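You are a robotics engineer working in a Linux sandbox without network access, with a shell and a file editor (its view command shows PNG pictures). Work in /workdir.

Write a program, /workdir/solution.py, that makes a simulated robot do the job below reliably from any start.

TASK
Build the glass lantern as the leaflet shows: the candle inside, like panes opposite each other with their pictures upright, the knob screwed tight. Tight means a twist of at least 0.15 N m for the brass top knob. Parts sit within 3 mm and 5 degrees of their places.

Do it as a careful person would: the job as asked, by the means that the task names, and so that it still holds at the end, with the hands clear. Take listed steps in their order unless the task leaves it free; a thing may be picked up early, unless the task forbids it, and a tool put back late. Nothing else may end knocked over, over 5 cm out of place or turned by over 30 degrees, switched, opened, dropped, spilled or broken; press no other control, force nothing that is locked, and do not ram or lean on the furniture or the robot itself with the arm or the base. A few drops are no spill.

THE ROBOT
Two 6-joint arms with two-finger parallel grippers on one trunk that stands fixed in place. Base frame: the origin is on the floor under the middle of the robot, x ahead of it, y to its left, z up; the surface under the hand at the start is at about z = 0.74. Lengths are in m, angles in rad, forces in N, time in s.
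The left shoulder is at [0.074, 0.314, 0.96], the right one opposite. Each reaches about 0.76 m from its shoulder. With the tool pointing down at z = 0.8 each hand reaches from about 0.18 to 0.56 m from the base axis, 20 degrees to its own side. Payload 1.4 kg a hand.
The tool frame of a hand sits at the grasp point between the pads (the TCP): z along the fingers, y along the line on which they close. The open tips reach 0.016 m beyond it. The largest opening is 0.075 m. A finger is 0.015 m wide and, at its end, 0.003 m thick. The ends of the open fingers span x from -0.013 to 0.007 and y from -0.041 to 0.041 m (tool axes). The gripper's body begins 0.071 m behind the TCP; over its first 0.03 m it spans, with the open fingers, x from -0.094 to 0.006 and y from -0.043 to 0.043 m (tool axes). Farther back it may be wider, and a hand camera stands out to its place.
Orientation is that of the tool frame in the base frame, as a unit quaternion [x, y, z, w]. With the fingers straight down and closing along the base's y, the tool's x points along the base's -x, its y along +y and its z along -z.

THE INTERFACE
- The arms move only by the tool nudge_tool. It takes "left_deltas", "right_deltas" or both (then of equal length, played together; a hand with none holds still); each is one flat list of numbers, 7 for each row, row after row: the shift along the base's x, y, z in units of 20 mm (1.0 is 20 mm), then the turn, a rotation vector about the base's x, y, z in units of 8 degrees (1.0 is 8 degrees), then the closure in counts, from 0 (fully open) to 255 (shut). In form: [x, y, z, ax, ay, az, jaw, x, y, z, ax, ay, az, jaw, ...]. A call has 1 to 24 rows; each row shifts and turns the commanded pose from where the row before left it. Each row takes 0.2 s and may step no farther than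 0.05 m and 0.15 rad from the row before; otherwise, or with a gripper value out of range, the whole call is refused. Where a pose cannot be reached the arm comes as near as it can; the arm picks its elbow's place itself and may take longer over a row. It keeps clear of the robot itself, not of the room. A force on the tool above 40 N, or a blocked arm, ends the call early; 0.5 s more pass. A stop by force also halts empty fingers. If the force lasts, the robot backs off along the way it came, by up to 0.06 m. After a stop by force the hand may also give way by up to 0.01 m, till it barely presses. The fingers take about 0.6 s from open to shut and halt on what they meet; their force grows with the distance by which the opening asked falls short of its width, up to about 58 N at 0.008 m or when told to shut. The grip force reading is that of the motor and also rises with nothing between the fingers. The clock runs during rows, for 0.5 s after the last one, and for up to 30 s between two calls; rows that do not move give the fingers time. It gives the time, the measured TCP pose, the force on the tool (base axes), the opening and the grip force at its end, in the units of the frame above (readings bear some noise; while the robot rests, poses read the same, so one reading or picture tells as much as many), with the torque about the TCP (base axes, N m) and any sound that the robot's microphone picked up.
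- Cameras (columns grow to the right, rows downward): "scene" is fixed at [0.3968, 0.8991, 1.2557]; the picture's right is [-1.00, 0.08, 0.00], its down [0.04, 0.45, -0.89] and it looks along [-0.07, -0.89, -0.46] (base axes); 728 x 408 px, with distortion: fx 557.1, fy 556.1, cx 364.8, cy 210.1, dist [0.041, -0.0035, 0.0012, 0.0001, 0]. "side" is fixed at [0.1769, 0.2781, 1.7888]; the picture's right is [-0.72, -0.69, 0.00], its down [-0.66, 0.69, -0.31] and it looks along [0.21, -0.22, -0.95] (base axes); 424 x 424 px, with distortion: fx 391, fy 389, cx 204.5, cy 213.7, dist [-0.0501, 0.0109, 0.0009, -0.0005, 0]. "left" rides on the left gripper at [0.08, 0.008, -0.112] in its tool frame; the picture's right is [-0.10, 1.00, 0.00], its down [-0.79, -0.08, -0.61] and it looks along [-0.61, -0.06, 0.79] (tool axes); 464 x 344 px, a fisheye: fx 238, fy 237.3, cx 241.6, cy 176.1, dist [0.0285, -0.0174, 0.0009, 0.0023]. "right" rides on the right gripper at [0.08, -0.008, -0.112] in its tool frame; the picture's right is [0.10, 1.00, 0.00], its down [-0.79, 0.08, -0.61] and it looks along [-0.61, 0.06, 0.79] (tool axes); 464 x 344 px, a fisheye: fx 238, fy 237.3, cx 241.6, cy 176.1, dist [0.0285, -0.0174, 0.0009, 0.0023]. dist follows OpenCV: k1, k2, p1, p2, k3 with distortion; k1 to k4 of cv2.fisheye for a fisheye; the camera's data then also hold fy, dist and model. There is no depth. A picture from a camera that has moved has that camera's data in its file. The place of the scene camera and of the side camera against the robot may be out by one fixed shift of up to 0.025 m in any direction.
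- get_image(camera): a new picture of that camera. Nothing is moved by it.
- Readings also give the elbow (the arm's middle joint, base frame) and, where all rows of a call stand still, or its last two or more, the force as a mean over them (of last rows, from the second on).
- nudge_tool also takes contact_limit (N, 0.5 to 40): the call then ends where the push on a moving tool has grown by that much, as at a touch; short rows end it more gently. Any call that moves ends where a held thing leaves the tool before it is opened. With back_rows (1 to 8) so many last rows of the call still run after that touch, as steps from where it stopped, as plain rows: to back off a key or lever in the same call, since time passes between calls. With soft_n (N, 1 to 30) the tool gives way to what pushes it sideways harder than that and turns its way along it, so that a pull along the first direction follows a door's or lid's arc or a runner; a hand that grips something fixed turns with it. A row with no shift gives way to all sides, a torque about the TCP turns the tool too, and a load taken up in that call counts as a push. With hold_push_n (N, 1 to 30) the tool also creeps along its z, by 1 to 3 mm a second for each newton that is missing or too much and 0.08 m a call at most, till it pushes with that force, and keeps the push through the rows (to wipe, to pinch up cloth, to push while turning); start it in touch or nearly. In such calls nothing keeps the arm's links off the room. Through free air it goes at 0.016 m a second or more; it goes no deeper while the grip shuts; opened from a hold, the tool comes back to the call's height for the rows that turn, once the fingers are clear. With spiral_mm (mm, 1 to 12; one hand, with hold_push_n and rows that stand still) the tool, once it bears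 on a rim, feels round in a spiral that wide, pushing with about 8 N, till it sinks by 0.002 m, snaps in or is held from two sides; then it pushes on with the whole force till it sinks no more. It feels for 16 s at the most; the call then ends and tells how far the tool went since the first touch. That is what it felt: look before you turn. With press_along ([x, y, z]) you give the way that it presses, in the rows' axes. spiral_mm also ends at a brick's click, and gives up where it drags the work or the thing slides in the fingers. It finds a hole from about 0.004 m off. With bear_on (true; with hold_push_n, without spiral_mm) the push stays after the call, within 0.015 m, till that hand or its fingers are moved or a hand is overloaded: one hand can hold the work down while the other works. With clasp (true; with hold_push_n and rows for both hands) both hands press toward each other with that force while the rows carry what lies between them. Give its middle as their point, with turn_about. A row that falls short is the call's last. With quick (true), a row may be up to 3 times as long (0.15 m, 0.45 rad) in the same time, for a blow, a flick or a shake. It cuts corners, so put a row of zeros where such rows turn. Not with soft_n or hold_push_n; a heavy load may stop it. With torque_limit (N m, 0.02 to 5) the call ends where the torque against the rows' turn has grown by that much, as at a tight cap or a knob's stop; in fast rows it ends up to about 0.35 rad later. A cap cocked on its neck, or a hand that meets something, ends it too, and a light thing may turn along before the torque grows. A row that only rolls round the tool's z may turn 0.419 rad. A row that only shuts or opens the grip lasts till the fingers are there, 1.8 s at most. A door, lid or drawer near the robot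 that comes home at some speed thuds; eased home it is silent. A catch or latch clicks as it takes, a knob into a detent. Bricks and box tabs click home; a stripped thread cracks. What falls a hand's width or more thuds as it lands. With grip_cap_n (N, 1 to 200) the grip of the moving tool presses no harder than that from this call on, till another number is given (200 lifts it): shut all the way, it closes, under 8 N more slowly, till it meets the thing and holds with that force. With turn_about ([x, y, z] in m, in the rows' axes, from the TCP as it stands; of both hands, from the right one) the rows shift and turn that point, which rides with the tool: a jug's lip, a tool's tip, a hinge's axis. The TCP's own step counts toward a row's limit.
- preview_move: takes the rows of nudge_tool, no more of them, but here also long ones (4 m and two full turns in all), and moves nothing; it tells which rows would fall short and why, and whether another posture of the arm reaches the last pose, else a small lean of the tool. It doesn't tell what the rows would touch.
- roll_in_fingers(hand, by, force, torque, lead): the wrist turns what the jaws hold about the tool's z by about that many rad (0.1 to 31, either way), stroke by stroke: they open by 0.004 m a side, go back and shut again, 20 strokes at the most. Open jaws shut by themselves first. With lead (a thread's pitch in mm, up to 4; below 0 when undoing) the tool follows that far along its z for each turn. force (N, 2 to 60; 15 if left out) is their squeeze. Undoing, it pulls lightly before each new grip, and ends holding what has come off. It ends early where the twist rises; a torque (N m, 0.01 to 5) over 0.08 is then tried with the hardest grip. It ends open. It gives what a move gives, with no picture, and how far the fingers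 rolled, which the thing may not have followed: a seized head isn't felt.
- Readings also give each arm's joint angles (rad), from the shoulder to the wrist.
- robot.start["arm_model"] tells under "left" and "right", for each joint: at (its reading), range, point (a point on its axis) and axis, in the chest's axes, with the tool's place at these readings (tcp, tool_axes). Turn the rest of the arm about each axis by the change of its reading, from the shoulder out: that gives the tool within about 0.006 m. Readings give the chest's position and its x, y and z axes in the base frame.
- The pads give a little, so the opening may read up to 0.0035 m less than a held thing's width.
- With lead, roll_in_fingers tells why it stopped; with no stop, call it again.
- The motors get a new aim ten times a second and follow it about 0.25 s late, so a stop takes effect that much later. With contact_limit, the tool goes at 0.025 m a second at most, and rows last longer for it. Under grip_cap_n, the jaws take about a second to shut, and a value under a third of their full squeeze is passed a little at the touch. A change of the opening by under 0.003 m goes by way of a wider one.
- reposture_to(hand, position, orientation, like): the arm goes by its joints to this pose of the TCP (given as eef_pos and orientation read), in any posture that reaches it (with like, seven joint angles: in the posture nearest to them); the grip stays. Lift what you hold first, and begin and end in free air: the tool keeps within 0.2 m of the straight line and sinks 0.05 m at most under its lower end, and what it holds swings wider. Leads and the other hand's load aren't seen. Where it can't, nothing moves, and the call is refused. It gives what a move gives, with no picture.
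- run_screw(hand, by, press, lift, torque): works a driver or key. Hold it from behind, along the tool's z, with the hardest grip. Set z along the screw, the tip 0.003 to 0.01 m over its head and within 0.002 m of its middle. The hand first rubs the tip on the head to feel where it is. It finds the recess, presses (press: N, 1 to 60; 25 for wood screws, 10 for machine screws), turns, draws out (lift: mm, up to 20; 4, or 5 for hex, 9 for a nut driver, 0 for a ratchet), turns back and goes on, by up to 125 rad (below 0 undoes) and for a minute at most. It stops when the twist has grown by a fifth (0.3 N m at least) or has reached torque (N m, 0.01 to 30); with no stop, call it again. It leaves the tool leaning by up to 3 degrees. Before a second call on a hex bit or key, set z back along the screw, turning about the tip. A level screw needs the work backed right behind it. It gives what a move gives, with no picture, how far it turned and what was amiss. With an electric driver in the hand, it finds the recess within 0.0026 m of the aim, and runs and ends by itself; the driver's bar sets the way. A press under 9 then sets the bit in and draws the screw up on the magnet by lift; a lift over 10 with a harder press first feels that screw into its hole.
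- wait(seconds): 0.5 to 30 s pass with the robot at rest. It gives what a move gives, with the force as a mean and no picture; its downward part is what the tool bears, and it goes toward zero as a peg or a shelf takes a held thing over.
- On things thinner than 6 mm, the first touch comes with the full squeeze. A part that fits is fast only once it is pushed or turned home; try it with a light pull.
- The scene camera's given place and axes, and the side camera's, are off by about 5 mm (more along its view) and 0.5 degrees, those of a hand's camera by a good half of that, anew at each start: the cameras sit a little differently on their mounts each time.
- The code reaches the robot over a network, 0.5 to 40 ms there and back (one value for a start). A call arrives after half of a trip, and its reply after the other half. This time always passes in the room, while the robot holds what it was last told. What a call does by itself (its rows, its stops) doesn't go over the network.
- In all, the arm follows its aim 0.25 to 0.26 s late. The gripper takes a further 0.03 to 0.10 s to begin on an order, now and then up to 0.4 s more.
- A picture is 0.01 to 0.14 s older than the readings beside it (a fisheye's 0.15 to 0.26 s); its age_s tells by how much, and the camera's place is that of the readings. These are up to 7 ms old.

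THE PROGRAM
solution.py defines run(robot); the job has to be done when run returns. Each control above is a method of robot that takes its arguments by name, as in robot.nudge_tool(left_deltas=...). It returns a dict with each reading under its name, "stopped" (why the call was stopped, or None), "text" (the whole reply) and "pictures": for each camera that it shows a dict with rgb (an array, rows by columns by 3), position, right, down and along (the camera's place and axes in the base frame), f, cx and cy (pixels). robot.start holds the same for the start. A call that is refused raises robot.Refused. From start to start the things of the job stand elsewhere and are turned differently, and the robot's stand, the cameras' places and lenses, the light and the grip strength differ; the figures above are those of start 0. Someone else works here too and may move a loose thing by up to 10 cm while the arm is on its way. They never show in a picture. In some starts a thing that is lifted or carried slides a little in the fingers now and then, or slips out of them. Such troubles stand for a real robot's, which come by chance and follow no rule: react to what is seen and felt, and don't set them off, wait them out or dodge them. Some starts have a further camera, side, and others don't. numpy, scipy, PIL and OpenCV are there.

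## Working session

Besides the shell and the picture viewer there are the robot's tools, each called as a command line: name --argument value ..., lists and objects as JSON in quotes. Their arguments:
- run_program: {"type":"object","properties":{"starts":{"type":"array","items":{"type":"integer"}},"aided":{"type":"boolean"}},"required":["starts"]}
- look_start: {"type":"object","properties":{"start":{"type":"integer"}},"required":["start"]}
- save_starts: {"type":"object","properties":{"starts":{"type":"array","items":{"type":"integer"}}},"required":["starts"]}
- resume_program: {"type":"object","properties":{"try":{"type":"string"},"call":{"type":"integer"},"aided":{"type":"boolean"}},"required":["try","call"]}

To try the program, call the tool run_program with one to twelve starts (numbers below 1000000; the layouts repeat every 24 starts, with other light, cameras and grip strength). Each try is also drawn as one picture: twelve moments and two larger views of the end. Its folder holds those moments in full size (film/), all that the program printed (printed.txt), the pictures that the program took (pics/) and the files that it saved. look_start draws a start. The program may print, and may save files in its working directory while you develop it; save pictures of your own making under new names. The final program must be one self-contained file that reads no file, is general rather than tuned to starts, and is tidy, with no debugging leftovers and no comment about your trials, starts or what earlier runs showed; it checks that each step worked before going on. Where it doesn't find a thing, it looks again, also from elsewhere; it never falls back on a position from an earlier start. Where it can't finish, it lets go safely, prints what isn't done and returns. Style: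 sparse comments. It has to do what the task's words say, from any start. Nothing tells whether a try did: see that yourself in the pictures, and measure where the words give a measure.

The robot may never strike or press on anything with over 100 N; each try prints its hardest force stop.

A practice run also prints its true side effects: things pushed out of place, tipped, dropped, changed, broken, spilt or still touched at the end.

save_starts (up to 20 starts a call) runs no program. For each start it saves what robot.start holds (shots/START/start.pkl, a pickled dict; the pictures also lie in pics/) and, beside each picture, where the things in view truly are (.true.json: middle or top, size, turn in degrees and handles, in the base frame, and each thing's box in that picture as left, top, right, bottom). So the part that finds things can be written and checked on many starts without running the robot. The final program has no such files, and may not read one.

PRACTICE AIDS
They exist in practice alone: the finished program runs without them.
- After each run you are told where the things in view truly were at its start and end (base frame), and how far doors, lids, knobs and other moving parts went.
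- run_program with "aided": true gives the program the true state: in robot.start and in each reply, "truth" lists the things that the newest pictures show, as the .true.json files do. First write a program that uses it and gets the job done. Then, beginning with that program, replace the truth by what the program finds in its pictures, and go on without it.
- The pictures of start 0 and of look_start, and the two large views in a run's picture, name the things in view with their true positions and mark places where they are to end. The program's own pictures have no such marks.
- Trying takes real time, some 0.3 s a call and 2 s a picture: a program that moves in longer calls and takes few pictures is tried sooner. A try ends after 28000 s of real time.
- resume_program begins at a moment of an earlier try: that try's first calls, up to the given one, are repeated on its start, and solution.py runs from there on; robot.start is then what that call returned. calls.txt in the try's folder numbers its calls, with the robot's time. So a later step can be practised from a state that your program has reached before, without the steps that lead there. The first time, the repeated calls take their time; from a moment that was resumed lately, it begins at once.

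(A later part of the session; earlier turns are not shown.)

```bash
cd /workdir; wc -l src/*; ls dev; cat dev/mk.sh; cat src/j_job.py
```

```text
  199 src/a_geom.py
  176 src/b_shape.py
  217 src/c_view.py
  160 src/d_arm.py
   63 src/e_calib.py
  151 src/f_find.py
  266 src/g_bench.py
  184 src/h_hands.py
  233 src/i_fit.py
  182 src/j_job.py
 1831 total
cal0.py
cal_24.pkl
cal_25.pkl
cal_26.pkl
cal_27.pkl
cal_28.pkl
cal_29.pkl
cal_30.pkl
cal_31.pkl
cal_32.pkl
cal_33.pkl
cal_34.pkl
cal_35.pkl
cfg.json
col.pkl
col.py
e1.py
e2.py
e3.py
e4.py
ed.py
fake.py
find1.py
harness.py
k1.py
kin.py
lg.sh
lib.py
mk.sh
model.py
model2.py
mont.py
mv.py
pfit.py
posts.py
replay.py
s1.pkl
s2.pkl
sight.py
sm.sh
states
sv_24
sv_25
sv_26
sv_27
sv_28
sv_29
sv_30
sv_31
sv_32
sv_33
sv_34
sv_35
tr.py
trace.py
vis0.py
x1.py
x2.py
x3.py
xbase.py
#!/bin/bash
# usage: mk.sh until [extra files]
cd /workdir; echo "{\"until\": ${1:-99}}" > dev/cfg.json; shift
cat src/*.py dev/trace.py "$@" > solution.py; python -m py_compile solution.py


# ---------------------------------------------------------------- the job

class Builder(Fitter):
    def reach(self, arm, thing, T, pitches):
        """How easily the arm brings the thing down to T, obstacles aside."""
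        rise = max(HOLDS[thing.name].entry + HOVER, HOLDS[thing.name].approach)
        return max(min(leeway(arm.solve(up(h) @ T @ S @ grasps(thing, pitch)[0])) for h in (0, rise)) - abs(pitch) / 400
                   for pitch in pitches for S in turns(min(4, thing.shape.folds)))

    def stroke(self, x, y):
        """How far a hand could turn above the knob of a lantern that stood here."""
        above, grasp = shift(x, y, TABLE + HOLDS['knob'].approach) @ KNOB_SEAT, grasps(self.knob, 0)[0]
        return max(sum(leeway(arm.solve(above @ S @ grasp)) > 0.04 for S in turns(12)) for arm in self.arms) * np.pi / 6

    def in_way(self, thing, site):
        """How far the thing keeps from the plinth's edge, were the plinth at the site."""
        outline = apply(inv(site) @ thing.pose, thing.shape.rind)[:, :2]
        return abs(outline).max(1).min() - 0.07

    def sites(self):
        """Places for the lantern with room around them and within easy reach, the best first."""
        found, small, stroke = [], [self.cup, self.candle, self.cowl, self.knob], functools.cache(self.stroke)
        for x, y, yaw in itertools.product(np.arange(0.25, 0.44, 0.015), np.arange(-0.09, 0.22, 0.015), rad(np.arange(0, 90, 15))):
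            T = pose(rz(yaw), [x, y, TABLE])
            room = min(0.03, apply(T, PLINTH.hull)[:, 0].min() - self.depth[0] + 0.015, self.in_way(self.roof, T))
            room = min([room] + [self.in_way(board, T) for board in self.boards if room > 0.008])
            if room > 0.008 and stroke(x, y):
                ease = min(self.reach(self.left, self.panes[0], T @ seat, (0, -20, -40)) for seat in PANE_SEATS)
                ease = min(ease, self.reach(self.right, self.roof, T @ ROOF_SEAT, (0, -20, 20)), 0.2) + 0.04 * min(stroke(x, y), 3.5)
                crowd = [thing for thing in small if self.in_way(thing, T) < 0.022]
                found.append((ease + 2 * room - 0.03 * len(crowd) - 0.03 * norm((T - self.plinth.pose)[:3, 3]), ease, room, crowd, T))
        return sorted(found, key=lambda item: -item[0])

    def spots(self, thing, site):
        """Free level places for a part, those that both arms reach best first."""
        found, radius = [], 0.07 if thing.shape is POST else thing.shape.bounds[1][0]
        for x, y in itertools.product(np.arange(self.depth[0] + radius + 0.025, 0.56, 0.02), np.arange(-0.45, 0.3, 0.02)):
            place = np.array([x, y, TABLE + 0.011])
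            rack, board = (board.distance(place - 0.005 * Z)[0] for board in self.boards)
            inside = (self.boards[1].shape.bounds[1] - abs(apply(inv(self.boards[1].pose), place)))[:2].min()
            room = min(other.distance(place + 0.008 * Z)[0] for other in self.things + self.fixtures[1:] if other is not thing)
            room = min(room, rack, abs(apply(inv(site), place)[:2]).max() - 0.09, board + 0.01 if inside < 0 else inside + 0.02) - radius
            if room > 0.022:
                cost = max(np.hypot(x - 0.06, y - 0.3), np.hypot(x - 0.06, y + 0.3)) - min(room, 0.05)
                found.append((cost, shift(x, y, TABLE + 0.012 * (inside > 0))))
        return [T for _, T in sorted(found, key=lambda item: item[0])]

    def fetch(self, thing, goal, rise, pitches=PITCHES):
        """Picks the thing up with a grasp that suits the goal too, or returns None if there is no such grasp."""
        for arm in self.arms:
            if arm.held is thing:
                end = self.best_turn(arm, thing, goal, jaws_for(thing, 0.016), arm.plan.grasp, rise)[1]
                return None if end is None else arm.plan._replace(end=end)
            if arm.held:
                self.set_down(arm, arm.plan.start)
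        for _ in range(4):
            plan = self.plan(thing, goal, rise, pitches)
            if plan is None or self.pick(thing, plan):
                return plan
        raise Trouble('the %s keeps moving' % thing.name)

    def stage(self, thing, site, suits=lambda: True):
        """Moves the thing to a free spot: one that suits, or else one from which more can be done."""
        def stands_up():
            return suits() or thing.shape.folds > 4 and self.plan(thing, spots[0], LIFT)

        spots = [T for T in self.spots(thing, site) if norm((T - thing.pose)[:3, 3]) > 0.05]
        spots = spots[:20] + spots[20::max(1, len(spots) // 40)]
        rounds = [(spots, PITCHES, suits), (spots, PITCHES, lambda: True)] * (thing.shape.folds > 4 and bool(self.plan(thing, thing.pose, LIFT)))
        if lean(thing.pose) > 1:
            rounds.append(([T @ S @ lying(thing.shape) for T in spots[::3] for S in turns(8)], ACROSS, stands_up))
        for goals, pitches, good in rounds:
            for T in goals:
                thing.pose, was = T, thing.pose
                worthwhile, thing.pose = good(), was
                plan = worthwhile and self.fetch(thing, T, LIFT, pitches)
                if plan:
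                    return self.set_down(plan.arm, plan.end)
        raise Trouble('there is no way to carry the %s' % thing.name)

    def place_plinth(self):
        """Clears a site and moves the plinth there; both arms then take their bearings on it."""
        for *_, crowd, site in self.sites()[:12]:
            if self.plan(self.plinth, site, LIFT):
                break
        for thing in crowd:
            self.stage(thing, site)
        plan = self.fetch(self.plinth, site, LIFT)
        if plan is None:
            raise Trouble('there is no way to carry the plinth')
        self.set_down(plan.arm, plan.end)
        for view in self.look_at(self.left, [self.plinth], 0.26, 3) + self.look_at(self.right, [self.plinth], 0.26, 2):
            view.place()
            fit = search([view], PLINTH, [self.plinth.pose], 0.01, [0.01] * 3 + [0.05] * 3, self.others(self.plinth))
            if fit.match > 0.75:
                self.calibration.add(view, self.plinth, fit)
        self.sides, self.placed = self.choose_sides(), True

    def bring(self, thing, seat):
        """Picks the part up for its seat, by way of free spots where one grasp will not do."""
        task = thing, self.plinth.pose @ seat, HOLDS[thing.name].entry + HOVER, (0,) if thing is self.knob else PITCHES
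        for hop in range(4):
            plan = self.fetch(*task)
            if plan:
                return plan
            self.stage(thing, self.plinth.pose, lambda: self.plan(*task))
        raise Trouble('there is no way to carry the %s' % thing.name)

    def fit_in(self, thing, seat):
        seat = aligned(seat, inv(self.plinth.pose) @ thing.pose, thing.shape.folds)
        if not self.sits(thing, seat):
            thing.seat, plan = None, self.bring(thing, seat)
            arm, seat = plan.arm, aligned(seat, inv(self.plinth.pose) @ plan.end, thing.shape.folds)
            self.insert(arm, seat)
            if thing is not self.knob:
                self.let_go(arm, jaws_for(thing, 0.012))
                thing.pose = self.plinth.pose @ seat
                if not self.sits(thing, seat, [arm.look()] + [arm.other.look() for _ in range(thing.name in WATCHED)]):
                    thing.lose('does not sit in its place')
        thing.seat, thing.pose = seat, self.plinth.pose @ seat
        if thing is self.knob:
            self.screw()
        thing.done = True

    def choose_sides(self):
        """The panes' seats, like ones opposite; the pane that is hardest to reach has first choice."""
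        far, things = self.panes[-1], self.things
        self.things = [thing for thing in things if thing not in self.panes]
        plans = [self.plan(far, self.plinth.pose @ seat, HOLDS['pane'].entry + HOVER) for seat in PANE_SEATS]
        self.things, first = things, np.argmin([plan.cost if plan else np.inf for plan in plans])
        order = sorted(self.panes[::-1], key=lambda pane: pane.shape is not far.shape)
        return [PANE_SEATS[(first + (0, 2, 1, 3)[order.index(pane)]) % 4] for pane in self.panes]

    def agenda(self):
        """The leaflet's steps, in their order, each until it is done: what it is called and how it goes."""
        while not self.surveyed:
            yield 'finding the parts', self.survey
        while not self.placed:
            yield 'the plinth', self.place_plinth
        parts = [(self.cup, CUP_SEAT), (self.candle, CANDLE_SEAT), *zip(self.posts, POST_SEATS), *zip(self.panes, self.sides),
                 (self.roof, ROOF_SEAT), (self.cowl, COWL_SEAT), (self.knob, KNOB_SEAT @ up(THREAD))]
        while todo := [(thing, seat) for thing, seat in parts if not thing.done]:
            yield 'the ' + todo[0][0].name, functools.partial(self.fit_in, *todo[0])

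    def attempt(self, step):
        """Looks for whatever has gone astray, then takes the step."""
        for thing in self.things:
            if thing.lost:
                self.find(thing)
                self.set_plinth(self.plinth.pose)
        step()

    def build(self):
        """Works through the agenda; returns what could not be done, if anything."""
        failures = collections.Counter()
        for name, step in self.agenda():
            try:
                self.attempt(step)
            except (Trouble, self.robot.Refused) as trouble:
                failures.update([name, (name, str(trouble))])
                if failures[name] > 7 or failures[name, str(trouble)] > 3:
                    return '%s and all steps after it, as %s' % (name, trouble)
                print('Trying again: %s.' % trouble)

    def withdraw(self):
        """Puts back whatever is still held and takes the hands away."""
        for arm in sorted(self.arms, key=lambda arm: arm.held is not None):
            try:
                if arm.held:
                    self.set_down(arm, arm.plan.start)
                self.park(arm)
            except (Trouble, self.robot.Refused) as trouble:
                print('The %s hand is not clear: %s.' % (arm.name, trouble))


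def run(robot):
    builder = Builder(robot)
    undone = builder.build()
    builder.withdraw()
    print('Not done: %s.' % undone if undone else 'The lantern is built and its knob is tight.')
```

```bash
cd /workdir; cat src/i_fit.py
```

```text
# ---------------------------------------------------------------- fitting parts in

POST_SEATS = [S @ shift(0.05, 0.05, 0.026) for S in turns(4)]
PANE_SEATS = [S @ shift(0, 0.05, 0.026) for S in turns(4)]
CUP_SEAT, CANDLE_SEAT, ROOF_SEAT, COWL_SEAT, KNOB_SEAT = (up(z) for z in (0.014, 0.0175, 0.146, 0.178, 0.194))
THREAD, PITCH = 0.006, 0.001
TIGHT = 0.23  # N m beyond the running friction, well over the 0.15 asked for
Work = collections.namedtuple('Work', 'match quality parts drift debug')


class Fitter(Hands):
    """Lowering a held part into its seat, steered by what the cameras see of both."""

    work_match = 1

    def seated(self):
        return [thing for thing in self.things if thing.seat is not None]

    def set_plinth(self, T):
        self.plinth.pose = T
        for thing in self.seated():
            thing.pose = T @ thing.seat @ thing.play

    def supports(self, thing, seat):
        """The loose parts of the lantern into or onto which this one goes."""
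        if thing.name in ('pane', 'roof'):
            return [post for post in self.seated() if post.name == 'post' and norm((post.seat - seat)[:2, 3]) < 0.08]
        return [self.roof] if thing.name in ('cowl', 'knob') else []

    def target(self, thing, seat):
        """The seat's pose, shifted and turned as the tops of its supports stand."""
        supports = self.supports(thing, seat)
        if not supports:
            return self.plinth.pose @ seat
        due, found = (np.array([apply(inv(seat) @ part.seat @ (part.play if loose else np.eye(4)), part.shape.bounds[1] * Z)
                                for part in supports]) for loose in (False, True))
        turn = np.cross(due, found - due)[:, 2].sum() / ((due[:, :2] ** 2).sum() + 1e-4)
        return self.plinth.pose @ seat @ pose(rz(turn), (found - due).mean(0) * [1, 1, 0])

    def fit_work(self, views, reach, seed=np.eye(4)):
        """One fit of the lantern and its loose parts; a second view may be out of line with the first."""
        was, centre = self.plinth.pose, self.plinth.middle + 0.1 * Z
        base = Link(blend(was, up(TABLE - was[2, 3]) @ levelled(was), 0.2), [0.002, 0.002, 7e-4, 0.004, 0.004, 0.015], seed @ was)
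        parts = {self.plinth: [base]}
        for thing in self.seated():
            if thing.name in ('post', 'roof'):
                parts[thing] = [base, Link(thing.seat @ blend(thing.play, np.eye(4), 0.2), [4e-4, 4e-4, 2e-4, 0.004, 0.004, 0.02])]
        if self.roof in parts and self.cowl.seat is not None:
            parts[self.cowl] = parts[self.roof] + [Link(inv(self.roof.seat) @ self.cowl.seat, [3e-4] * 2 + [1e-4] * 4)]
        drift = [Link(shift(*centre), [0.002] * 3 + [0.008] * 3), Link(shift(*-centre))]
        sights = [(view, thing.shape, drift * (view is not views[0]) + parts[thing], self.others(thing)) for view in views for thing in parts]
        matches, counts = (values.reshape(len(views), -1) for values in adjust(sights, reach)[:2])
        quality = dict(zip(parts, ((matches * counts).sum(0) + 5) / (counts.sum(0) + 10)))
        return Work((matches * counts).sum() / (counts.sum() + 10), quality, parts, drift[0].pose @ drift[1].pose, (sights, matches, counts))

    def sight_work(self, views, fresh=False):
        """Corrects the lantern's pose by the pictures, from several starts if need be; gives how well its parts show."""
        work = self.fit_work(views, 4)
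        if fresh or work.match < 0.85 * self.work_match:
            starts = [(8, np.eye(4))] + [(5, shift(*0.005 * S[:3, 0])) for S in turns(6 * (work.match < 0.7))]
            best = max((self.fit_work(views, *start) for start in starts), key=lambda work: work.match)
            work = best if best.match > work.match + 0.02 else work
            self.work_match = work.match
        self.debug = work.debug
        if max(work.quality[self.plinth], work.quality.get(self.roof, 0)) < 0.45:
            self.plinth.lose('is not where it was')
        for thing, links in list(work.parts.items())[1:]:
            if work.quality[thing] > 0.4:
                thing.play = functools.reduce(np.matmul, [link.pose for link in links[1:]], inv(thing.seat))
        self.set_plinth(work.parts[self.plinth][0].pose)
        for view in views[1:]:
            view.place(inv(work.drift))
        return work.quality

    def watch(self, holder, seat):
        """Brings the free hand to where it sees the held part and its supports from the side."""
        arm, thing = holder.other, holder.held
        lowest, hover = holder.solve(self.plinth.pose @ seat @ inv(holder.grip)), holder.q
        across, hand = holder.tool()[:3, 1], Hand(FULL_OPENING)
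        worth = (lambda way: 1) if thing is self.roof else (lambda way: abs(way @ across))
        arm.jaw, places = FULL_OPENING, self.viewpoints(arm, self.supports(thing, seat) + [thing], (0.24, 0.28, 0.33), (10, 22, 34), worth)
        places = (T for T in places if min([self.clearance(arm, arm.solve(T), hand, alone=False) for holder.q in (lowest, hover)]) > 0.015)
        for T in itertools.islice(places, 5):
            with contextlib.suppress(Trouble):
                return self.travel(arm, T, alone=False)
        raise Trouble('the %s cannot be watched' % thing.name)

    def offset(self, arm, seat, first=False, fresh=False):
        """Looks at the held part and the lantern; gives how the part lies against its seat."""
        thing = arm.held
        views = [arm.look()] + [arm.other.look() for _ in range(thing.name in WATCHED)]
        quality = self.sight_work(views, first)
        for support in self.supports(thing, seat):
            if quality[support] < 0.3 and filling(views, support.shape, support.pose, others=self.others(support))[0] < 0.35:
                support.lose('has moved')
        if self.sight_held(arm, views, fresh).match < 0.4 and fresh:
            raise Trouble('the %s does not show in the fingers' % thing.name)
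        return untwist(inv(self.target(thing, seat)) @ thing.pose)

    def over(self, arm, seat, place):
        """The tool pose that holds the part at a place relative to its seat."""
        return self.target(arm.held, seat) @ shift(*place) @ inv(arm.grip)

    def align(self, arm, seat, aside):
        """Brings the held part just above its entry, set aside along the line of sight, where the pictures tell least."""
        watched, height = arm.held.name in WATCHED, HOLDS[arm.held.name].entry + 0.005
        self.offset(arm, seat, True, watched)
        miss = aside * unit((inv(self.target(arm.held, seat)) @ arm.tool())[:3, 0] * [1, 1, 0])
        for k in range(4):
            arm.settle(self.over(arm, seat, miss + height * Z), 8e-4, arm.grip[:3, 3])
            off = self.offset(arm, seat, False, watched)
            if norm(off[:2] - miss[:2]) < 0.001 + 1e-4 * k and norm(off[3:]) < 0.012 + 0.003 * k:
                break
        return miss

    def lower(self, arm, seat, miss, attempt):
        """Lowers the held part by stages; tells whether it went home."""
        entry = HOLDS[arm.held.name].entry
        levels = [entry - depth for depth in (0.007, 0.018) if entry > depth] + [-0.005]
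        for level in levels:
            arm.slide(self.over(arm, seat, miss + level * Z), 0.002 if level > entry - 0.02 else 0.004, level != levels[0], contact_limit=16)
            if arm.held is self.knob:
                return self.caught(arm)
            off = self.offset(arm, seat)
            if not -0.0035 < off[2] < max(level + 0.0065, min(0.005, 0.6 * entry + 4e-4 * attempt)) or norm(off[3:5]) > 0.06:
                return False
        return True

    def insert(self, arm, seat):
        thing, entry = arm.held, HOLDS[arm.held.name].entry
        self.travel(arm, self.over(arm, seat, (entry + HOVER) * Z))
        if thing.name in WATCHED:
            self.watch(arm, seat)
        for attempt, aside in enumerate((0, 0, 0.0012, -0.0012, 0.002, -0.002)):
            miss, home = self.align(arm, seat, aside), False
            try:
                home = self.lower(arm, seat, miss, attempt)
            finally:
                if arm.held and not home:
                    rise = entry + 0.008 - (inv(self.target(thing, seat)) @ arm.tool(arm.goal) @ arm.grip)[2, 3]
                    arm.slide(shift(*rise * self.plinth.pose[:3, 2]) @ arm.tool(arm.goal), 0.004, loaded=True)
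            if home:
                return
        for support in self.supports(thing, seat):
            support.done = False
        raise Trouble('the %s would not go in' % thing.name)

    def misfit(self, thing, seat, views):
        """How the part lies against a seat, or None if it does not show there."""
        self.sight_work(views)
        due, views = self.target(thing, seat), views[-1:] if thing.name == 'pane' else views
        fit = Fit(views, thing.shape, due, [0.002] * 3 + [0.02] * 3, 5, self.others(thing))
        return untwist(inv(due) @ fit.pose) if fit.match > 0.4 and fit.count else None

    def sits(self, thing, seat, views=()):
        """Whether a part that no hand holds sits in a seat: by these views, or else as seen from two sides."""
        slack = THREAD * Z * (thing is self.knob)
        if norm((self.plinth.pose @ seat - thing.pose)[:3, 3]) > 0.01 or any(arm.held is thing for arm in self.arms):
            return False
        for again in (False, True):
            views = self.look_at(self.nearest_arm(thing), [thing], 0.2, 2) if again else views
            off = self.misfit(thing, seat, views) if views else None
            if off is not None and norm((abs(off[:3]) - slack).clip(0)) < 0.0025 + 5e-4 * again and norm(off[3:5]) < rad(4 + again):
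                return True
        return False

    # ---- the knob

    def caught(self, arm):
        """Whether the knob has taken the thread, so that the roof follows a light pull."""
        def heights():
            view = arm.look()
            roof = max((Fit([view], ROOF, self.roof.pose, [0.002] * 3 + [0.01] * 3, 4, self.others(self.roof), up(z) @ self.roof.pose)
                        for z in (0, 0.003)), key=lambda fit: fit.match)
            return np.array([arm.tool()[2, 3], roof.pose[2, 3]])

        down, low = arm.tool(arm.goal), heights()
        while (rise := arm.tool()[2, 3] - low[0]) < 0.0025 and arm.tool(arm.goal)[2, 3] < low[0] + 0.008:
            arm.slide(up(max(0.0015, low[0] + 0.002 - arm.tool(arm.goal)[2, 3])) @ arm.tool(arm.goal), 0.003, loaded=True)
        follows = (heights() - low)[1] > 0.5 * rise
        if follows:
            arm.slide(down, 0.003, loaded=True)
        return follows

    def screw(self):
        """Runs the knob down its thread stroke by stroke and tightens it."""
        knob, grasp = self.knob, grasps(self.knob, 0)[0]

        def at(angle):
            return self.target(knob, knob.seat) @ pose(rz(-angle), -5e-4 * Z) @ grasp

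        def turn(a, b, step, **options):
            return arm.follow([arm.solve(at(angle)) for angle in np.linspace(a, b, int(abs(b - a) / step) + 2)[1:]], True, **options)

        def nearest():
            return min(np.linspace(first, last, 100), key=lambda angle: norm(arm.solve(at(angle)) - arm.q))

        arm = next((arm for arm in self.arms if arm.held is knob), None)
        if arm is None:
            arm, knob.seat = max(itertools.product(self.arms, [knob.seat @ S for S in turns(12)]),
                                 key=lambda pair: leeway(pair[0].solve(back(self.plinth.pose @ pair[1] @ grasp, 0.02))))
        first, last = (max([0] + list(itertools.takewhile(lambda a: leeway(arm.solve(at(way * a))) > 0.06, np.arange(0.1, 4, 0.1)))) * way
                       for way in (-1, 1))
        gripping, arm.held, running = arm.held is knob, None, []
        if not gripping:
            arm.jaw = jaws_for(knob, 0.02)
            self.travel(arm, back(at(0), HOLDS['knob'].approach))
            self.sight_work([arm.look()], True)
            arm.settle(back(at(0), 0.02))
            arm.slide(at(0), 0.004)
        for _ in range(int(2 * np.pi * THREAD / PITCH * 1.6 / max(last - first, 1)) + 2):
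            free = not gripping or turn(nearest(), last, 0.08, rest=0, torque_limit=0.12)
            running += [arm.torque[2]] * (free and gripping)
            arm.set_jaw(jaws_for(knob, 0.014))
            turn(nearest(), first, 0.14)
            arm.settle(at(first))
            off = self.misfit(knob, knob.seat, [arm.look()])
            if off is None:
                self.let_go(arm, FULL_OPENING)
                knob.lose('does not show between the fingers')
            knob.seat = knob.seat @ up(off[2])
            home, gripping, twists = not free and knob.seat[2, 3] < KNOB_SEAT[2, 3] + 0.0018, True, [0]
            arm.settle(at(first))
            arm.set_jaw(0, grip_cap_n=50 if home else 20)
            for angle in np.arange(first, min(last, first + 1.2), 0.04) if home else ():
                turn(angle, angle + 0.04, 0.04, rest=3)
                twists.append(arm.torque[2] - np.median(running or [0.05]))
                if np.mean(twists[-2:]) > TIGHT:
                    return self.let_go(arm, jaws_for(knob, 0.02))
        self.let_go(arm, FULL_OPENING)
        raise Trouble('the knob does not come tight')
```

```bash
cd /workdir; cat src/h_hands.py
```

```text
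# ---------------------------------------------------------------- handling

# Width in the jaws, height of the pads, lowest level for the fingers, the way along which they come and go,
# squeeze, and how far above its seat the part first meets the lantern.
Hold = collections.namedtuple('Hold', 'width height lowest approach force entry')
HOLDS = {
    'plinth': Hold(0.044, 0.02, 0.016, 0.028, 45, 0),
    'cup': Hold(0.052, 0.019, 0.0138, 0.028, 35, 0.012),
    'candle': Hold(0.0404, 0.03, 0.0235, 0.028, 20, 0.0205),
    'post': Hold(0.018, 0.1, 0, 0.042, 45, 0.011),
    'pane': Hold(0.003, 0.093, 0, 0.042, 50, 0.131),
    'roof': Hold(0.04, 0.022, 0.0145, 0.028, 45, 0.011),
    'cowl': Hold(0.056, 0.006, 0.0015, 0.024, 45, 0.026),
    'knob': Hold(0.028, 0.0195, 0.006, 0.024, 40, 0.004),
}
PITCHES = (0, -10, 10, -20, 20, -30, 30, -40, 40, -50, 50)
ACROSS = (90, -90, 70, -70, 110, -110, 125, -125)  # for parts that lie on their side
WATCHED = ('post', 'pane', 'roof')  # the holding hand's camera shows too little of how these go in
HOVER, LIFT = 0.014, 0.025
FIRM, IN_JAWS = (0.002, 4e-4, 1.5e-4, 0.004, 0.002, 0.004), (0.003, 4e-4, 0.002, 0.005, 0.04, 0.005)
FINGER_PROFILE = np.vstack([part.points for part in FINGERS[1]])
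Plan = collections.namedtuple('Plan', 'cost arm grasp lean start end')


def up(height):
    return shift(0, 0, height)


def lifted(T, height):
    """The shift that lifts a thing out of its place: along its axis if it stands, else straight up."""
    return shift(*height * (T[:3, 2] if lean(T) < 0.2 else Z))


def back(T, distance):
    return T @ shift(0, 0, -distance)


def grasps(thing, pitch):
    """Tool poses in the thing's frame, with the jaws closing along its y."""
    hold, R = HOLDS[thing.name], ry(rad(pitch)) @ DOWN
    p = hold.height * Z - R @ [-0.002, 0, 0.008]
    p[2] = max(p[2], hold.lowest - (FINGER_PROFILE @ R[2]).min()) if pitch in PITCHES else p[2]
    if thing.name == 'pane':  # the fingers have to fit between the posts
        return [pose(R, p - (0.022 + 0.00085 * pitch) * X)] * (-40 <= pitch <= 0)
    return [pose(R, p + y * Y) for y in ((-0.048, 0.048) if thing.shape is PLINTH else (0,))]


def squared(grip, grasp):
    """The grip without what the jaws rule out: the part can only slide and pitch between them."""
    return inv(grasp) @ twist(untwist(grasp @ grip) * [1, 0, 1, 0, 1, 0])


def jaws_for(thing, gap):
    return min(FULL_OPENING, HOLDS[thing.name].width + gap)


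def stance(thing, angle):
    """The thing's pose once the jaws have shut, and the opening to start from; a pane can be tipped towards the robot in its slot."""
    level = rz(heading(thing.pose))
    T = pose(level @ rx(rad(angle) * np.sign(level[0, 1])), thing.pose[:3, 3]) if thing.name == 'pane' else thing.pose
    return T, jaws_for(thing, 0.016 + 0.24 * norm((T - thing.pose)[:3, 2]))


class Hands(Bench):
    """Picking parts up and putting them down, by sight."""

    def rise(self, thing):
        """How far the thing has to be lifted to come free."""
        aboard = thing is not self.plinth and abs(apply(inv(self.plinth.pose), thing.middle)[:2]).max() < 0.07
        return max(LIFT, aboard * (HOLDS[thing.name].entry + HOVER))

    def best_turn(self, arm, thing, T, jaw, grasp, rise):
        """The turn of the thing's pose T that suits the grasp best, and its cost."""
        options, hand, approach = [], Hand(jaw), HOLDS[thing.name].approach
        for S in turns(thing.shape.folds):
            tool = T @ S @ grasp
            q = arm.solve(tool)
            slack = leeway(q)
            if slack > 0.02:
                slack = min(slack, leeway(arm.solve(lifted(T, rise) @ tool)), leeway(arm.solve(back(tool, approach))))
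            if slack > 0.02:
                options.append((0.02 / slack + 0.05 * abs(q[5]) + 2 * abs(tool[2, 1]), T @ S, tool))
        best = np.inf, None
        for cost, U, tool in sorted(options, key=lambda item: item[0]):
            if cost + 0.2 < best[0] and self.clearance(arm, arm.solve(tool), hand, thing) > 0:
                gap = min(self.clearance(arm, arm.solve(P), hand, thing) for P in (up(0.01) @ tool, back(tool, approach)))
                if gap > 0.002 and cost + 0.002 / min(gap, 0.01) < best[0]:
                    best = cost + 0.002 / min(gap, 0.01), U
        return best

    def plan(self, thing, goal, rise, pitches=PITCHES):
        """The best way for one arm to take the thing from where it is to the goal, or None."""
        best, hull = Plan(np.inf, *[None] * 5), apply(thing.pose, thing.shape.hull)
        sunk = -min(0, hull[:, 2].min() - TABLE, self.boards[1].distance(hull).min())
        for angle, pitch, arm in itertools.product((0, 3, 5, 7) if thing.name == 'pane' else (0,), pitches, self.arms):
            cost, (T, jaw) = abs(pitch) / 60 + angle / 30, stance(thing, angle)
            for grasp in grasps(thing, pitch) if cost + 0.5 < best.cost else ():
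                first, start = self.best_turn(arm, thing, up(sunk) @ T, jaw, grasp, self.rise(thing))
                if cost + first < best.cost:
                    last, end = self.best_turn(arm, thing, goal, jaws_for(thing, 0.016), grasp, rise)
                    best = min(best, Plan(cost + first + last, arm, grasp, angle, start, end), key=lambda plan: plan.cost)
        return best if best.arm else None

    def pick(self, thing, plan):
        """Takes the thing as planned; returns False where it turns out to lie otherwise."""
        arm, hold = plan.arm, HOLDS[thing.name]
        planned = thing.pose = aligned(thing.pose, plan.start, thing.shape.folds)
        tool, arm.jaw = plan.start @ plan.grasp, stance(thing, plan.lean)[1]
        stations = [back(plan.grasp, d) for d in (0.07, 0.055) if leeway(arm.solve(back(tool, d))) > 0.01][:1]
        stations.append(back(plan.grasp, min(0.03, hold.approach)))
        if thing.name == 'pane':  # edge on, it would hardly show
            stations = [shift(0, -0.055 * np.sign(planned[0, 1]), 0) @ back(plan.grasp, hold.approach)]
        for station in stations:
            self.travel(arm, stance(thing, plan.lean)[0] @ station)
            if not self.resight(thing, [arm.look()]):
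                thing.lose('is not where it was')
            off = untwist(inv(planned) @ thing.pose)
            if norm(off[:3]) > 0.008 or norm(off[3:]) > 0.15:
                return False
        start, arm.jaw = stance(thing, plan.lean)
        tool, lift = start @ plan.grasp, lifted(start, self.rise(thing))
        arm.line(tool, lift @ tool, 0.01)
        if thing.name == 'pane':
            self.travel(arm, back(tool, hold.approach))
        for distance in (hold.approach if thing.name == 'pane' else 0.024, 0.012):
            arm.settle(back(tool, distance), 0.0015)
        arm.engaged = True
        arm.slide(tool, 0.004)
        arm.settle(tool)
        arm.set_jaw(0, grip_cap_n=hold.force)
        arm.set_jaw(0)
        if not -0.0045 < arm.opening - hold.width < 0.003 or arm.opening < 4e-4:
            self.let_go(arm, jaws_for(thing, 0.03))
            thing.lose('was missed')
        arm.held, arm.plan, arm.grip, arm.width = thing, plan, squared(inv(arm.tool()) @ start, plan.grasp), arm.opening
        if not arm.slide(lift @ arm.tool(), 0.005):
            raise Trouble('the %s could not be lifted' % thing.name)
        if thing.name not in WATCHED:
            self.sight_held(arm, [arm.look()], True)
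        return True

    def sight_held(self, arm, views, fresh=False):
        """Refits the held part; only a clearly better match, with enough of the part in sight, counts as a slip."""
        thing, tool = arm.held, arm.tool()
        last, start, others = tool @ arm.grip, tool @ squared(arm.grip, arm.plan.grasp), self.others(thing)
        fit = Fit(views, thing.shape, start, IN_JAWS if fresh and len(views) > 1 else FIRM, 4, others, last)
        usual, count = (0, 0) if fresh else (arm.sighted.match, arm.sighted.count)
        if not fresh:
            kept = Fit(views, thing.shape, last, FIXED, 1, others)
            fit = fit if fit.match > max(kept.match + 0.06, 0.75 * usual) and fit.count > 0.55 * count else kept
        if fresh or fit.match < 0.85 * usual:
            slips = [(0, 0, 0), (0.004, 0, 0), (-0.004, 0, 0), (0, 0.005, 0), (0, -0.004, 0), (0, 0, 0.07), (0, 0, -0.07)]
            slips += [(x, z, a) for x in (-0.006, 0.006) for z in (0, 0.01) for a in (-0.15, 0, 0.15)] * int(fit.match < 0.4)
            seeds = [tool @ twist([x, 0, z, 0, a, 0]) @ arm.grip for x, z, a in slips]
            best = max((Fit(views, thing.shape, start, IN_JAWS, 8, others, seed) for seed in seeds), key=lambda fit: fit.match)
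            doubt = 0.07 + 0.6 / np.sqrt(best.count + 1) + 0.4 * min(0.2, norm(untwist(inv(start) @ best.pose)[3:]))
            if best.match > max(fit.match + doubt, 0.75 * usual) and best.count > max(0.7 * fit.count, 0.55 * count):
                fit = best
        arm.grip, arm.sighted, thing.pose = inv(tool) @ fit.pose, fit if fresh else arm.sighted, fit.pose
        return fit

    @staticmethod
    def let_go(arm, opening):
        arm.held = None
        arm.set_jaw(opening)
        ways = [back(arm.tool(), distance) for distance in (0.045, 0.037, 0.03, 0.022, 0.01)]
        arm.slide(next((T for T in ways if leeway(arm.solve(T)) > 0.01), ways[-1]), 0.008)
        arm.engaged = False

    def set_down(self, arm, goal):
        """Puts the held part down on a level surface."""
        thing = arm.held
        self.travel(arm, up(LIFT) @ goal @ inv(arm.grip))
        self.sight_held(arm, [arm.look()], thing.name in WATCHED)
        tool = goal @ inv(arm.grip)
        arm.slide(up(0.008) @ tool)
        arm.settle(up(0.008) @ tool)
        arm.slide(up(-0.003) @ tool, 0.003)
        self.let_go(arm, jaws_for(thing, 0.012))
        thing.pose = goal
        if not self.resight(thing, [arm.look()]):
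            thing.lose('is not where it was put')
```

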